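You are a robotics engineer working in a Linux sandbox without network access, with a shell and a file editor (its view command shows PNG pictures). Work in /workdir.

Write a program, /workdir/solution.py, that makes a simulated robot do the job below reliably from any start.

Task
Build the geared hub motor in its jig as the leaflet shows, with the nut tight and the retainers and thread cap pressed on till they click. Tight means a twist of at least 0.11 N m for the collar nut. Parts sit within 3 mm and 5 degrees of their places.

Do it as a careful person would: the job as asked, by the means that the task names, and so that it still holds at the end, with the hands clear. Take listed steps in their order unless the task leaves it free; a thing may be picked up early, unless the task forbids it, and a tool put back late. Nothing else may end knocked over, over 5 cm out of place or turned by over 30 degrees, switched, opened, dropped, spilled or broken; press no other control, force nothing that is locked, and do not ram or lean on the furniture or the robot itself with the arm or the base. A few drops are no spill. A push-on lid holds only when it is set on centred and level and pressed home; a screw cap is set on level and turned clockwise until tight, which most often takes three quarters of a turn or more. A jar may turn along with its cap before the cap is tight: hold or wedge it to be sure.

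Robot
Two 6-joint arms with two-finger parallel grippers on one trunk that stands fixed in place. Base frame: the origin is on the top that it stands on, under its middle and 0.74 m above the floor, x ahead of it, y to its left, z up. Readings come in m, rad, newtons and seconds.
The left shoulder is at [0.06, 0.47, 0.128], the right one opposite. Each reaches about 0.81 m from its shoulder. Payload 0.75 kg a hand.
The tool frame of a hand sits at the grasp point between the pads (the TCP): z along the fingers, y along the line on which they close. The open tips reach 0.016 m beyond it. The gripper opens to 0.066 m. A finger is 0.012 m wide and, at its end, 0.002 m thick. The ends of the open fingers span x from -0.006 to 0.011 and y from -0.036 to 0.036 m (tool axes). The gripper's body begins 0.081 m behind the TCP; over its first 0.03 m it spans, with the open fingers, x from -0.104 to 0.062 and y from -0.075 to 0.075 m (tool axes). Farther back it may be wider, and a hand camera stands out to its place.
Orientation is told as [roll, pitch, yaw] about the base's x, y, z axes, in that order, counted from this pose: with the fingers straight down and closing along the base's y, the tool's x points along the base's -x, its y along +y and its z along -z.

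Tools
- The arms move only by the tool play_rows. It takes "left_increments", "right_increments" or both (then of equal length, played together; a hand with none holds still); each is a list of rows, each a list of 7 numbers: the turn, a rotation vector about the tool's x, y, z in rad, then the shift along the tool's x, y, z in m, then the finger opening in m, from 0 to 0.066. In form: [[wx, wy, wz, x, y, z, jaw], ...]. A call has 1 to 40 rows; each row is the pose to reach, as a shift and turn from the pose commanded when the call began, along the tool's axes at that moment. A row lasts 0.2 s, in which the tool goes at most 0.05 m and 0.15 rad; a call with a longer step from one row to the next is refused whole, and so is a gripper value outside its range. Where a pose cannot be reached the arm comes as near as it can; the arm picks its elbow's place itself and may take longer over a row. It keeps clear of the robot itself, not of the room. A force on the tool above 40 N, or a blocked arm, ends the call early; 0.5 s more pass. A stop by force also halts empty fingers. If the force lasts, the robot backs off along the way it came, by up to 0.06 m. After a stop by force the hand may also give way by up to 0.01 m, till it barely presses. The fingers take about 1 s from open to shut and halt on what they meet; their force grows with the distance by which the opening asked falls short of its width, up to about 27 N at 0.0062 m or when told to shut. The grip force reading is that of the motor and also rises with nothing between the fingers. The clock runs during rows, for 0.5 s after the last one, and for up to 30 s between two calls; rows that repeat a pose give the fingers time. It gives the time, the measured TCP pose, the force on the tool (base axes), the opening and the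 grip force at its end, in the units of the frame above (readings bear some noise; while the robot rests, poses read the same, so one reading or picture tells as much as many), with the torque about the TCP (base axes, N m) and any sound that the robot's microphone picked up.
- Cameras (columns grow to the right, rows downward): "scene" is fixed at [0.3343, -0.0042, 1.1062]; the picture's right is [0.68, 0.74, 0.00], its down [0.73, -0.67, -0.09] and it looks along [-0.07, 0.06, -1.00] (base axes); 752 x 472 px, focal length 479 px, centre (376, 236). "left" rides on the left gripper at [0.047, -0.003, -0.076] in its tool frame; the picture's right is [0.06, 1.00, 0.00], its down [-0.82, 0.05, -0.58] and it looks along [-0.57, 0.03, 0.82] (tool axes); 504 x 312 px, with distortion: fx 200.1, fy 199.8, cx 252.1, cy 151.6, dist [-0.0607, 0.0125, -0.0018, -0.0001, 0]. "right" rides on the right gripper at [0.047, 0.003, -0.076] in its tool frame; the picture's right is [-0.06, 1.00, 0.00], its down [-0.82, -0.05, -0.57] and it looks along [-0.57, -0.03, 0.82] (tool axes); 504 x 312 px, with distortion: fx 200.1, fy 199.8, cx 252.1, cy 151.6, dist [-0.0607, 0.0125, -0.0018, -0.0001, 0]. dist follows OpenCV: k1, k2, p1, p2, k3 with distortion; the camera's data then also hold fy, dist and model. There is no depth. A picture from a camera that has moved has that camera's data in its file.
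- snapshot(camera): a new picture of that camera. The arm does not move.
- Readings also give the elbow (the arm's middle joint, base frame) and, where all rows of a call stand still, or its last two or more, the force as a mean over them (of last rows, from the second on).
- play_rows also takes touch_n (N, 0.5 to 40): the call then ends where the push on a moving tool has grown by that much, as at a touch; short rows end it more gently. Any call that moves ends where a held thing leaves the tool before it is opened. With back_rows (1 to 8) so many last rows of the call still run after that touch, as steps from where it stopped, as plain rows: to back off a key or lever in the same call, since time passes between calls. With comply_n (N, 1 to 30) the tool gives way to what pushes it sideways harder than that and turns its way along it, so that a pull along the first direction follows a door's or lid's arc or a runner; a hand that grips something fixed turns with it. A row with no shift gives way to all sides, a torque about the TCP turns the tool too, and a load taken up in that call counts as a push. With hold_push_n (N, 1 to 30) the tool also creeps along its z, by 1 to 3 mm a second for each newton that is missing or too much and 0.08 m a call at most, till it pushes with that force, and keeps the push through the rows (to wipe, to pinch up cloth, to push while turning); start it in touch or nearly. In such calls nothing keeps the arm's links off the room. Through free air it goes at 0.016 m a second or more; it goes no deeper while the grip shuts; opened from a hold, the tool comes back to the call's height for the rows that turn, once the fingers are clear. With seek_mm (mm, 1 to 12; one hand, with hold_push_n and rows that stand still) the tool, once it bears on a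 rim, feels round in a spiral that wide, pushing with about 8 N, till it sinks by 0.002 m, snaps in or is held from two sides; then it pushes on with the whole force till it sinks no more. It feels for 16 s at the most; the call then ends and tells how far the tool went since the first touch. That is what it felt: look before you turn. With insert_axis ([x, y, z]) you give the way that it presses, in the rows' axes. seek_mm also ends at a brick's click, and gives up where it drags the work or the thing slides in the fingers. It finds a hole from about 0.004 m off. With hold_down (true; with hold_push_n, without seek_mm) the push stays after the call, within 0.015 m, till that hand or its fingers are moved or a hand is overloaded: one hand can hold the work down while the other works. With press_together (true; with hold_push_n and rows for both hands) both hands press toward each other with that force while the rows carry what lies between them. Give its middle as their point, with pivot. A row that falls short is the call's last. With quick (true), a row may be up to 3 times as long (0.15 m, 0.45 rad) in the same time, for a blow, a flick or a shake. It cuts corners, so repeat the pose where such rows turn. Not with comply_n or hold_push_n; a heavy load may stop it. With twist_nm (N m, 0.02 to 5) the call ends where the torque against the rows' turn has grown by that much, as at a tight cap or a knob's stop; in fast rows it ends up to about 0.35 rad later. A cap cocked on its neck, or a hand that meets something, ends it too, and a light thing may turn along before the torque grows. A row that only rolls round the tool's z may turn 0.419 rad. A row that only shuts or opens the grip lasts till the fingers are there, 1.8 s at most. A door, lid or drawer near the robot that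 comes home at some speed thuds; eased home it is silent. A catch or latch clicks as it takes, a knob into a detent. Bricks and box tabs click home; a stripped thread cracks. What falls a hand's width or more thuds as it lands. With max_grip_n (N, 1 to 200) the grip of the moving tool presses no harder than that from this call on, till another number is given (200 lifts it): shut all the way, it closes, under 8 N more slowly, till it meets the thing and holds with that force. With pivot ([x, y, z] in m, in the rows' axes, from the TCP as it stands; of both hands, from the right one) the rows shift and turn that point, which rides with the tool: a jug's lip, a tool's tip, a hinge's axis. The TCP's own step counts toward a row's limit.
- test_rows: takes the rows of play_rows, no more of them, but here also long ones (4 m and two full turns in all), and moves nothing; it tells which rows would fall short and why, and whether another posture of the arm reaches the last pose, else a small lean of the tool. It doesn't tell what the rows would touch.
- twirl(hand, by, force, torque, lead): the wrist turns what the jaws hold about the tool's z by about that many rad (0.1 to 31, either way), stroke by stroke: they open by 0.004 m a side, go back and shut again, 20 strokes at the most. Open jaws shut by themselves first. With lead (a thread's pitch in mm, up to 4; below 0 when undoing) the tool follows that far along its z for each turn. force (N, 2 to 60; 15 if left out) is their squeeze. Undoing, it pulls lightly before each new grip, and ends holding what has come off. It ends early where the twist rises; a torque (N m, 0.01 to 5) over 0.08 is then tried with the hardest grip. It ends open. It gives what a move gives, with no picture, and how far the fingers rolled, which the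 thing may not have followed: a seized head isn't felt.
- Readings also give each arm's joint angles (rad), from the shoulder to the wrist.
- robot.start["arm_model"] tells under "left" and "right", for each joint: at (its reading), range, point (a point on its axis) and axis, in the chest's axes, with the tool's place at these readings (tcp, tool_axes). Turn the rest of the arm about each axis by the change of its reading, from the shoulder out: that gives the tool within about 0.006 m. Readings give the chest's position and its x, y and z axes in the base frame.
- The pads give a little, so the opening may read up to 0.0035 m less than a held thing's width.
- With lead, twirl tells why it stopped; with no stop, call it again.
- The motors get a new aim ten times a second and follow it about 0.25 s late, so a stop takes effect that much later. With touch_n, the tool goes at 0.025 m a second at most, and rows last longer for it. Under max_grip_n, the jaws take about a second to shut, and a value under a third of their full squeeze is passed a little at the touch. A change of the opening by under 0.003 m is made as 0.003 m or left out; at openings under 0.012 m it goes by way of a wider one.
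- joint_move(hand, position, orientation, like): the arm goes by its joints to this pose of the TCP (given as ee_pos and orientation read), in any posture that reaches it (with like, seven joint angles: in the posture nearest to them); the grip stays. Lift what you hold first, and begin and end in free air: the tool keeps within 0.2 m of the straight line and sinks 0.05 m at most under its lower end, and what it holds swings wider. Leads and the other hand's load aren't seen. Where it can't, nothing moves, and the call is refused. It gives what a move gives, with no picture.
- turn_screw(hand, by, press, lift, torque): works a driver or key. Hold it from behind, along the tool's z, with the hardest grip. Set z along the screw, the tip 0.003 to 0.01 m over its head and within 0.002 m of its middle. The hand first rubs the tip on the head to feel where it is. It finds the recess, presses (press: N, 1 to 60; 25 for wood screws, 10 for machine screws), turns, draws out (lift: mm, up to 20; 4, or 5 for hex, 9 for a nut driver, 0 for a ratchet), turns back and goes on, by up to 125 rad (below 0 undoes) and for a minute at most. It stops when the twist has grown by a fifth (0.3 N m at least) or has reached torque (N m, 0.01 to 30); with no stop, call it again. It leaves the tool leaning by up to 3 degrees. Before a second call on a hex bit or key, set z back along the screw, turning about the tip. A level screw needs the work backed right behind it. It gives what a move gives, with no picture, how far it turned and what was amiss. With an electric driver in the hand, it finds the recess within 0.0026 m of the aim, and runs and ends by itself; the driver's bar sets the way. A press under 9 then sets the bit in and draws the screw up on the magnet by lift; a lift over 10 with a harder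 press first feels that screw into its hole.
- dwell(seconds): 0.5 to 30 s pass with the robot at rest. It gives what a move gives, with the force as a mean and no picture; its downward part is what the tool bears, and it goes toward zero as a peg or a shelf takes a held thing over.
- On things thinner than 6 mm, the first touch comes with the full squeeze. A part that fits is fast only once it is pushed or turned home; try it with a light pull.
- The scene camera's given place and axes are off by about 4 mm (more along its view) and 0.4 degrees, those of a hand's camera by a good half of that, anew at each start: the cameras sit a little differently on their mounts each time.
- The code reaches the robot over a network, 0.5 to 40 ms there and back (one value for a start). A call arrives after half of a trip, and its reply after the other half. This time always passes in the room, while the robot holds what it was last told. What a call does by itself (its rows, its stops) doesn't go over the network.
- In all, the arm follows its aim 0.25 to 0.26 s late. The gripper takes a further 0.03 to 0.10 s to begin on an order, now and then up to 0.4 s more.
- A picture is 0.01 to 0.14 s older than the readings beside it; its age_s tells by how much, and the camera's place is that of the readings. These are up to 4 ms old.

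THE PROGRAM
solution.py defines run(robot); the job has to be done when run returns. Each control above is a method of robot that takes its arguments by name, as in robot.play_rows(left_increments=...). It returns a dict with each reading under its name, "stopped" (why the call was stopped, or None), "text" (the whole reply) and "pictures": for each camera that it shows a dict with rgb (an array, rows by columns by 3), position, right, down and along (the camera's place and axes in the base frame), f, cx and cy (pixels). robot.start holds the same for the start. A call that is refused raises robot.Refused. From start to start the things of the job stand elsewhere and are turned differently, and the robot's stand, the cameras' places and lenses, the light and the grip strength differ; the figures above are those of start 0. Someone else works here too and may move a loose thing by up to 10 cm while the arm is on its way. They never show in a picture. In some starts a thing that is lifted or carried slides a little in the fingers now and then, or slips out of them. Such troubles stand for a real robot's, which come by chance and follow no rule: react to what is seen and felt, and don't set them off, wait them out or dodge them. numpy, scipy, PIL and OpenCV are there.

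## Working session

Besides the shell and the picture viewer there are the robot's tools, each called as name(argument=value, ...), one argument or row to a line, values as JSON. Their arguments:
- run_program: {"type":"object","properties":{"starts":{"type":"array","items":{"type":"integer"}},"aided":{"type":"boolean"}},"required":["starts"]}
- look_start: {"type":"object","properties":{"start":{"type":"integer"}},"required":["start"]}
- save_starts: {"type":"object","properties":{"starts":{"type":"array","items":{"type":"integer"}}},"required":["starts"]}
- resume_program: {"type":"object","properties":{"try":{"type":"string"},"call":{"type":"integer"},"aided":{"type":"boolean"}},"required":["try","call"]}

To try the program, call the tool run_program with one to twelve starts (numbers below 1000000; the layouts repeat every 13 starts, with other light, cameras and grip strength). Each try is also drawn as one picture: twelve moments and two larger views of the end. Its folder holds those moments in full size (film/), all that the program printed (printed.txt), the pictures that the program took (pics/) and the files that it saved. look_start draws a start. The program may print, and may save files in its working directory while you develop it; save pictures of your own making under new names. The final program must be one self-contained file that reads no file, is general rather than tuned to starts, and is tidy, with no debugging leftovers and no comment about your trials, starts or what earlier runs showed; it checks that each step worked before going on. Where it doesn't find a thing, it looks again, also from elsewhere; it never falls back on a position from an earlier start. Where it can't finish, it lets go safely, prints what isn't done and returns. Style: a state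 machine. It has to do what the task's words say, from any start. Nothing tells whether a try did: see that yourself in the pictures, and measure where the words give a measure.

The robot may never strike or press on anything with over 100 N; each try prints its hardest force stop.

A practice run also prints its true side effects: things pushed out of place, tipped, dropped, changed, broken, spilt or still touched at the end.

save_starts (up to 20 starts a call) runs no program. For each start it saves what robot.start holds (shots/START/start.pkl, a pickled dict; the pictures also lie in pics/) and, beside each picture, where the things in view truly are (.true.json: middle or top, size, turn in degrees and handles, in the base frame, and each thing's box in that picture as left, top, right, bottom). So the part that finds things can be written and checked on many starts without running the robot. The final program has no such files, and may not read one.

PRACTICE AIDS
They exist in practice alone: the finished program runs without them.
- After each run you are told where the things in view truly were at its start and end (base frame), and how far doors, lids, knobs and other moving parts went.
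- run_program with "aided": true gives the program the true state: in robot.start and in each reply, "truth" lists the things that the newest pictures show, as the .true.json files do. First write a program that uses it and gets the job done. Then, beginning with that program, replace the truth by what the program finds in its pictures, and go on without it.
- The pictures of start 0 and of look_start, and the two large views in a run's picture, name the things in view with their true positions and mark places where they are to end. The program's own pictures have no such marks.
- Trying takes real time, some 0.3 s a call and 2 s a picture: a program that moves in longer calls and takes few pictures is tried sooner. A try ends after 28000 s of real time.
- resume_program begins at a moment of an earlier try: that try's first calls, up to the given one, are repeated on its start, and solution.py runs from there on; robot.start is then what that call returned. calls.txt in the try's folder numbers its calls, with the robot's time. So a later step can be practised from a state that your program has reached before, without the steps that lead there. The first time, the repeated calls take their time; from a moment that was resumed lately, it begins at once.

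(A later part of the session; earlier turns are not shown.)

```bash
cd /workdir && wc -l src/* && ls runs | tail -15
```

```text
   171 src/10_geometry.py
   245 src/20_model.py
   175 src/30_edges.py
   103 src/35_shapes.py
   106 src/37_find.py
    81 src/40_space.py
   353 src/50_arm.py
   152 src/60_job.py
   236 src/70_cell.py
   208 src/80_plan.py
   436 src/90_machine.py
  2266 total
047_start18
047_start19
047_start20
047_start21
047_start22
048_start23
048_start24
048_start25
048_start26
048_start27
048_start28
048_start29
048_start30
048_start31
048_start32
```

```bash
cd /workdir && cat src/90_machine.py
```

```text
# ---------------------------------------------------------------- the state machine

class State(enum.Enum):
    SURVEY = enum.auto()
    CHOOSE = enum.auto()
    SEARCH = enum.auto()
    REACH = enum.auto()
    GRASP = enum.auto()
    CARRY = enum.auto()
    ALIGN = enum.auto()
    INSERT = enum.auto()
    RELEASE = enum.auto()
    CHECK = enum.auto()
    PRESS = enum.auto()
    TIGHTEN = enum.auto()
    SET_ASIDE = enum.auto()
    RECOVER = enum.auto()
    FINISH = enum.auto()


# How often a state may be entered for one step.
PATIENCE = {State.SURVEY: 3, State.SEARCH: 6, State.ALIGN: 36, State.INSERT: 22, State.PRESS: 5, State.TIGHTEN: 4}
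USUAL_PATIENCE = 14
# What is tried when a part will not go in: a shift (mm) and a turn (degrees). After each round it is set aside and taken anew.
NUDGES = [(0, 0, 0), (0, 0, 0), (1.2, 0, 5), (-1.2, 0, -5), (0, 1.2, 10), (0, -1.2, -10),
          (0, 0, 0), (0, 0, 0), (1.7, 1.7, 15), (-1.7, -1.7, -15), (1.7, -1.7, 3), (-1.7, 1.7, -3)]
ROUND = 6
LIGHT_PUSH, FIRM_PUSH, HARD_PUSH = 4.5, 13, 27
SEAT_TOLERANCE, TILT_TOLERANCE = 2.2 * MM, 4 * DEG
STROKE = 240 * DEG


class Builder:
    """Takes the steps of the leaflet in their order. Each state is a method that returns the next one."""

    def __init__(self, robot):
        self.robot = robot
        self.cell = Cell(robot)
        self.planner = Planner(self.cell)
        self.state, self.done, self.trouble, self.abandoned = State.SURVEY, 0, None, False
        self.begin_step()

    def begin_step(self):
        self.visits = dict.fromkeys(State, 0)
        self.plan, self.last_seen, self.fastened = None, None, False
        self.searches, self.nudges, self.unseen, self.height = 0, 0, 0, 0.0
        self.planner.barred.clear()
        for arm in self.cell.arms.values():
            arm.sounds.clear()

    def run(self):
        while self.state is not State.FINISH:
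            self.visits[self.state] += 1
            if self.visits[self.state] > PATIENCE.get(self.state, USUAL_PATIENCE):
                self.state = self.give_up()
                continue
            try:
                self.state = getattr(self, self.state.name.lower())()
            except (Setback, self.robot.Refused) as trouble:
                self.state, self.trouble = State.RECOVER, str(trouble)
        self.finish()

    @property
    def step(self):
        return STEPS[self.done]

    @property
    def arm(self):
        return self.plan.arm

    @property
    def part(self):
        return self.plan.part

    @property
    def seat(self):
        return self.plan.seat

    # ---- finding the parts

    def survey(self):
        """Look over the bench from above, then from lower down between the things, and learn the arms' errors on the way."""
        cell = self.cell
        shift = np.array([0.015, 0, 0.01]) * (self.visits[State.SURVEY] - 1)
        views = cell.sweep(HIGH_VIEWS, shift)
        cell.calibrate(views)
        cell.recount(views)
        if not {"axle", "bell", "shell"} & set(cell.missing()):
            views += cell.sweep(LOW_VIEWS, shift)
            cell.calibrate(views)
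            cell.recount(views)
        return State.SURVEY if {"jig", "axle", "bell", "shell"} & set(cell.missing()) else State.CHOOSE

    def choose(self):
        """Plan the next step. A part that lies astray or out of reach first goes to a better place."""
        if self.abandoned or self.done == len(STEPS):
            return State.FINISH
        step = self.step
        if step.kind in self.cell.missing():
            return State.SEARCH
        astray, loose = (self.cell.having(step.kind, status) for status in (Status.ASTRAY, Status.LOOSE))
        self.plan = (None if astray else self.planner.direct(step)) or self.planner.detour(step, (astray + loose)[0])
        if self.plan is None:
            raise Setback(f"no arm can take the {step.kind} to its seat")
        return State.REACH

    def search(self):
        """Look for a missing part: round the place where it was last seen, then all over the bench."""
        cell, point = self.cell, self.last_seen
        self.searches += 1
        if point is not None and self.searches == 1:
            cell.take_stock(cell.sight(at_height(point, 0), 0.27, count=3), point[:2] - 0.16, point[:2] + 0.16)
        else:
            cell.take_stock(cell.sweep(LOW_VIEWS if self.searches % 2 else HIGH_VIEWS, np.array([0.005, 0, 0]) * self.searches))
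        return State.CHOOSE

    def lose_part(self):
        self.trouble = f"the {self.part.kind} was not where it should be"
        self.cell.parts.remove(self.part)
        self.last_seen, self.searches, self.plan = self.part.pose.p, 0, None
        return State.SEARCH

    # ---- taking a part

    def reach(self):
        """Bring the open hand over the part, and see whether it is still there."""
        arm, part, grasp = self.arm, self.part, self.plan.grasp
        self.cell.make_way_for(arm)
        arm.jaw = opening(part.kind)
        arm.travel(grasp.moved(self.planner.lift(part) * (UP - at_height(grasp.R[:, 2], 0))), self.cell.posts())
        fit = self.cell.fit_standing(part, [self.cell.look(arm)])
        if fit.support < LEAST_SUPPORT:
            self.cell.phantoms.append(part.pose.p)
            return self.lose_part()
        part.pose = fit.pose
        if part.status is Status.LOOSE:
            part.home = upright(fit.pose.p, yaw_of(fit.pose))
        if strides(grasp, self.plan.grasp, 5 * MM, 8 * DEG) > 1:
            return State.CHOOSE
        if not arm.may_go(self.plan.grasp):
            self.planner.barred += [self.plan.grasp] * 2
            return State.CHOOSE
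        return State.GRASP

    def grasp(self):
        arm, part, grip, goal = self.arm, self.part, GRIPS[self.part.kind], self.plan.grasp
        above = raised(goal, part.shape.height - grip.height * MM + 6 * MM)
        arm.line(above)
        arm.settle(above, across=1.5 * MM, tries=2)
        arm.line(goal, 0.006)
        if arm.pose.p[2] - goal.p[2] > 4.5 * MM:
            raise Setback(f"the fingers met something on their way to the {part.kind}")
        arm.settle(goal, across=1 * MM, height=1 * MM, tries=5)
        arm.grip(0.0, grip.force)
        if not self.holding():
            raise Setback(f"the fingers did not get the {part.kind}")
        view = self.cell.look(arm)
        self.cell.follow([part], [view], standing_freedom(part, 2 * MM))
        hold = (view.pose @ arm.model.fingers).inverse() @ part.pose
        if not grip.offset:
            hold.p[1] -= hold.apply(UP * grip.height * MM)[1]
        lifted, arm.slack.weight = raised(arm.pose, self.planner.lift(part)), grip.weight
        arm.line(lifted, 0.008)
        if lifted.p[2] - arm.pose.p[2] > 14 * MM:
            self.planner.barred.append(goal)
            arm.line(goal, 0.008, learn=False)
            raise Setback(f"the {part.kind} would not come free")
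        self.plan.hold, part.status = hold, Status.HELD
        return State.CARRY

    def holding(self):
        return self.arm.jaw == 0 and abs(self.arm.width - GRIPS[self.part.kind].width * MM) < 4 * MM

    def carried(self):
        """Where the part is, as far as the hand can tell."""
        return self.arm.pose @ self.plan.hold

    def look_at_hold(self):
        """Measure how the part sits in the fingers."""
        arm, part = self.arm, self.part
        if not self.holding():
            raise Setback(f"the {part.kind} has left the fingers")
        view = self.cell.look(arm)
        hand = view.pose @ arm.model.fingers
        part.pose = hand @ self.plan.hold
        fit = self.cell.fit_held(part, hand, view)
        if fit.support > LEAST_SUPPORT:
            part.pose, self.plan.hold = fit.pose, hand.inverse() @ fit.pose
        arm.load = load_balls(part.shape, self.plan.hold)
        return view

    # ---- fitting a part

    def carry(self):
        self.look_at_hold()
        if not self.planner.turn_anew(self.plan):
            self.trouble = f"the {self.part.kind} cannot be fitted as it is held"
            return State.SET_ASIDE
        self.height = self.seat.step.entry * MM
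        self.arm.travel(self.plan.hand(self.height + HOVER), self.cell.posts(), 0.7)
        return State.ALIGN

    def nudged(self, z):
        x, y, twist = NUDGES[self.nudges % len(NUDGES)]
        return self.plan.hand(z, twist * DEG).moved(np.array([x, y, 0]) * MM)

    def align(self):
        """Bring the part level and centred just over where it has to go in."""
        arm, view = self.arm, self.look_at_hold()
        if self.seat.base.kind == "carrier" and self.nudges:
            self.cell.follow_carrier([view])
        if self.seat.miss(self.carried().p) > 6 * MM and self.height < self.seat.step.entry * MM - 1 * MM:
            arm.rise(self.seat.step.entry * MM + HOVER - self.carried().p[2])
            self.height = self.seat.step.entry * MM
        near = self.nudged(self.height + 3.5 * MM)
        if tilt_of(self.seat.pose.inverse() @ self.carried()) > 4 * DEG and self.visits[State.ALIGN] % 3:
            arm.line(raised(near, 6 * MM), 0.005)
            return State.ALIGN
        arm.line(near, 0.004)
        arm.settle(near, self.plan.hold.p)
        return State.INSERT

    def insert(self):
        """Feel the part into its opening with a light push, then take it down the way that it has found."""
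        arm, step, point = self.arm, self.seat.step, self.plan.hold.p
        started = (step.started + 0.1 * (self.nudges % ROUND)) * MM
        caught = max(started, self.height - 5 * MM)
        arm.feed(self.nudged, point, caught - 0.8 * MM, GENTLE_STRIDE, LIGHT_PUSH)
        reached = self.carried().p
        if reached[2] < caught:
            shift = reached - self.nudged(reached[2]).apply(point)
            stride = 8 * MM if caught - step.let_go * MM > 0.01 else GENTLE_STRIDE
            arm.feed(lambda z: self.nudged(z).moved(shift), point, step.let_go * MM, stride, min(FIRM_PUSH, GRIPS[step.kind].force / 2))
        z = self.carried().p[2]
        if z < started:
            return State.RELEASE
        self.trouble = f"the {step.kind} would not go in"
        self.height = min(z, step.entry * MM)
        arm.line(self.nudged(self.height + 9 * MM), 0.004, learn=False)
        return self.try_again(State.ALIGN)

    def try_again(self, state):
        self.nudges += 1
        return state if self.nudges % ROUND else State.SET_ASIDE

    def release(self):
        arm, part, seat = self.arm, self.part, self.seat
        part.pose, part.status = self.carried(), Status.FITTED
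        if seat.step.base == "bench":
            part.pose, part.status = upright(at_height(part.pose.p, seat.pose.p[2]), yaw_of(part.pose)), Status.LOOSE
        self.unseen = 0
        arm.ease()
        arm.unload(opening(part.kind))
        arm.line(self.plan.hand(seat.step.entry * MM + HOVER), 0.012, learn=False)
        return State.CHECK if part.status is Status.FITTED else State.CHOOSE

    def look_at_work(self, with_axle_top):
        """Views of the part that was put on last; the axle and the carrier are followed in them."""
        cell, part, seat = self.cell, self.part, self.seat
        top = seat.pose.p[2] + part.shape.height if part.kind == "shell" else part.top[2]
        highest = max(top, AXLE_TOP * MM * with_axle_top)
        middle = at_height(cell.having("jig")[0].pose.p, (top + highest) / 2)
        views = cell.sight(middle, 0.135 + highest - middle[2], self.arm, 2 + 2 * self.unseen)
        if part.kind != "axle":
            cell.follow_axle(views)
        if seat.base.kind == "carrier":
            cell.follow_carrier(views)
        return views

    def check(self):
        """See how the part sits, and what it still needs."""
        step, part, seat = self.step, self.part, self.seat
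        self.fastened |= any("snap" in sound for arm in self.cell.arms.values() for sound in arm.sounds)
        secured = self.fastened or step.fastening is Fastening.NONE
        left_at, yaw = max(part.pose.p[2], step.seat * MM), yaw_of(part.pose)
        views = self.look_at_work(secured and any(later.base == "axle" for later in STEPS[self.done + 1:][:1]))
        heights = np.linspace(step.seat * MM, left_at, int((left_at - step.seat * MM) / 0.005 + 1.7))
        fit = self.cell.fit_seated(part, [seat.at(z) @ upright((0, 0, 0), yaw - yaw_of(seat.pose)) for z in heights], views)
        if fit.support < LEAST_SUPPORT:
            self.unseen += 1
            return State.CHECK if self.unseen < 2 else self.lose_part()
        part.pose, self.trouble = fit.pose, f"the {part.kind} would not go home"
        tilt = tilt_of(fit.pose) - 0.6 * MM / part.shape.radius
        if not self.fastened and (seat.miss(fit.pose.p) > 4 * MM or tilt > TILT_TOLERANCE):
            part.status = Status.ASTRAY
            return State.CHOOSE
        if step.fastening is Fastening.THREAD and not secured:
            return State.TIGHTEN
        if not secured or fit.pose.p[2] > step.seat * MM + SEAT_TOLERANCE:
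            return State.PRESS
        home = at_height(fit.pose.p, step.seat * MM)
        part.pose = Pose(home, fit.pose.R) if part.kind == "axle" else upright(home, yaw_of(fit.pose))
        self.done, self.trouble = self.done + 1, None
        self.begin_step()
        return State.CHOOSE

    def press(self):
        """Push the part home with the fingertips."""
        step, part = self.step, self.part
        top, floor = part.top, step.seat * MM + part.shape.height
        clear = max(top[2] + 0.015, step.entry * MM + HOVER)
        arm, hold = self.planner.prod(part, floor, clear)

        def track(z):
            return Pose(at_height(top, z)) @ hold.inverse()

        self.plan.arm = arm
        self.cell.make_way_for(arm)
        arm.grip(GRIPS[part.kind].prod * MM)
        arm.travel(track(clear), self.cell.posts())
        self.cell.look(arm)
        arm.line(track(top[2] + 4 * MM), 0.005)
        arm.settle(track(top[2] + 4 * MM), hold.p)
        most = HARD_PUSH + 3 * (self.visits[State.PRESS] > 1)
        arm.feed(track, hold.p, floor, 4 * MM, most, most if step.fastening is Fastening.CLICK else FIRM_PUSH)
        part.pose = raised(part.pose, min(arm.pose.apply(hold.p)[2] - top[2], 0))
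        arm.ease()
        arm.line(track(clear), 0.012, learn=False)
        return State.CHECK

    def tighten(self):
        """Turn the nut down stroke by stroke with an upright hand, until the twist says that it is tight."""
        nut, seat = self.part, self.step.seat * MM
        arm = self.plan.arm = self.planner.wrench(nut)
        self.cell.make_way_for(arm)
        arm.jaw = opening("nut")
        azimuth = arm.bearing(nut.top) + STROKE / 2
        azimuth += wrap(yaw_of(nut.pose) - azimuth, 60 * DEG)
        arm.travel(hand_at(at_height(nut.top, AXLE_TOP * MM + 0.016), attitude(azimuth), NUT_AXIS), self.cell.posts())
        self.cell.follow([nut], [self.cell.look(arm)], freedom([1 * MM, 1 * MM, 0.5 * MM], [0, 0, 12 * DEG]))
        azimuth += wrap(yaw_of(nut.pose) - azimuth, 60 * DEG)
        for stroke in range(13):
            goal = hand_at(nut.pose.p + UP * 5.5 * MM, attitude(azimuth), NUT_AXIS)
            if stroke == 0:
                arm.line(goal, 0.005)
            arm.settle(goal, NUT_AXIS, across=1 * MM, height=1.2 * MM)
            arm.grip(0.0)
            if not self.holding():
                raise Setback("the fingers did not get the nut by its flats")
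            turned = self.stroke(nut.pose.p[2] - seat > 3 * MM)
            z = max(seat, nut.pose.p[2] - THREAD_PITCH * turned / (2 * np.pi))
            nut.pose = upright(at_height(nut.pose.p, z), yaw_of(nut.pose) - turned)
            arm.grip(opening("nut"))
            if self.fastened:
                break
            azimuth += wrap(yaw_of(nut.pose) - azimuth, 60 * DEG)
            arm.spin(-turned)
        arm.rise(0.035)
        return State.CHECK

    def stroke(self, running_free):
        """One clockwise stroke; the steps get shorter as the twist grows."""
        arm, turned, twist = self.arm, 0.0, 0.0
        while turned < STROKE - 1 * DEG or twist > 0.1 and turned < STROKE + 30 * DEG:
            by = (6 if twist > 0.1 else 120 if running_free else 20) * DEG
            arm.spin(by)
            turned, twist = turned + by, arm.torque[2]
            if twist > TIGHT:
                arm.play([arm.aim] * 4)
                if arm.torque[2] > TIGHT - 0.02:
                    self.fastened = True
                    arm.spin(-2 * DEG)
                    break
        return turned

    # ---- when something goes wrong

    def guided(self):
        """Whether the held part is on the way into its seat."""
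        point = self.carried().p
        return self.seat.miss(point) < 6 * MM and point[2] < self.seat.step.entry * MM + 2 * HOVER

    def set_aside(self):
        """Take the held part to the bench, which sets it level again."""
        if self.guided():
            self.arm.line(self.plan.hand(self.seat.step.entry * MM + HOVER), 0.008, learn=False)
        self.part.pose = self.carried()
        self.plan = self.planner.detour(self.step, self.part, self.plan) or self.plan
        return State.CARRY

    def recover(self):
        """Back off, and go on from what the hand has."""
        if self.plan is None:
            return State.CHOOSE if self.cell.having("jig") else State.SURVEY
        arm, part = self.arm, self.part
        if part.status is not Status.HELD:
            if arm.jaw == 0:
                arm.unload(opening(part.kind))
            arm.rise(0.03)
            return State.CHECK if part.status is Status.FITTED else State.CHOOSE
        part.pose, guided = self.carried(), self.guided()
        if self.holding():
            self.height = min(part.pose.p[2], self.seat.step.entry * MM)
            arm.rise(0.01)
            return self.try_again(State.ALIGN if guided else State.CARRY)
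        if guided:
            return State.RELEASE
        arm.unload(opening(part.kind))
        arm.rise(0.02)
        return self.lose_part()

    def give_up(self):
        """End the work; a part that is still held is first taken to the bench."""
        self.trouble = self.trouble or f"too many tries to {self.state.name.lower()}"
        if self.abandoned or not self.cell.having(self.step.kind, Status.HELD):
            return State.FINISH
        self.abandoned, self.visits = True, dict.fromkeys(State, 0)
        return State.SET_ASIDE

    def let_go(self):
        """Lower the held part until it bears on something, and open the hand."""
        arm, start = self.arm, self.carried()
        arm.feed(lambda z: raised(start, z - start.p[2]) @ self.plan.hold.inverse(), self.plan.hold.p, 0.0, 6 * MM, LIGHT_PUSH)
        self.part.pose, self.part.status = self.carried(), Status.ASTRAY
        arm.ease()
        arm.unload(opening(self.part.kind))
        arm.rise(0.04)

    def finish(self):
        """Clear the hands away, and say what is not done."""
        chores = [functools.partial(self.cell.park, arm) for arm in sorted(self.cell.arms.values(), key=lambda arm: abs(arm.pose.p[1]))]
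        for chore in [self.let_go] * any(part.status is Status.HELD for part in self.cell.parts) + chores:
            try:
                chore()
            except (Setback, self.robot.Refused) as trouble:
                print(f"While clearing the hands away, {trouble}.")
        if self.done < len(STEPS):
            print(f"Stopped: {self.trouble}. Not fitted: {', '.join(step.kind for step in STEPS[self.done:])}.")
        else:
            print("The hub motor is built.")


def run(robot):
    Builder(robot).run()
```

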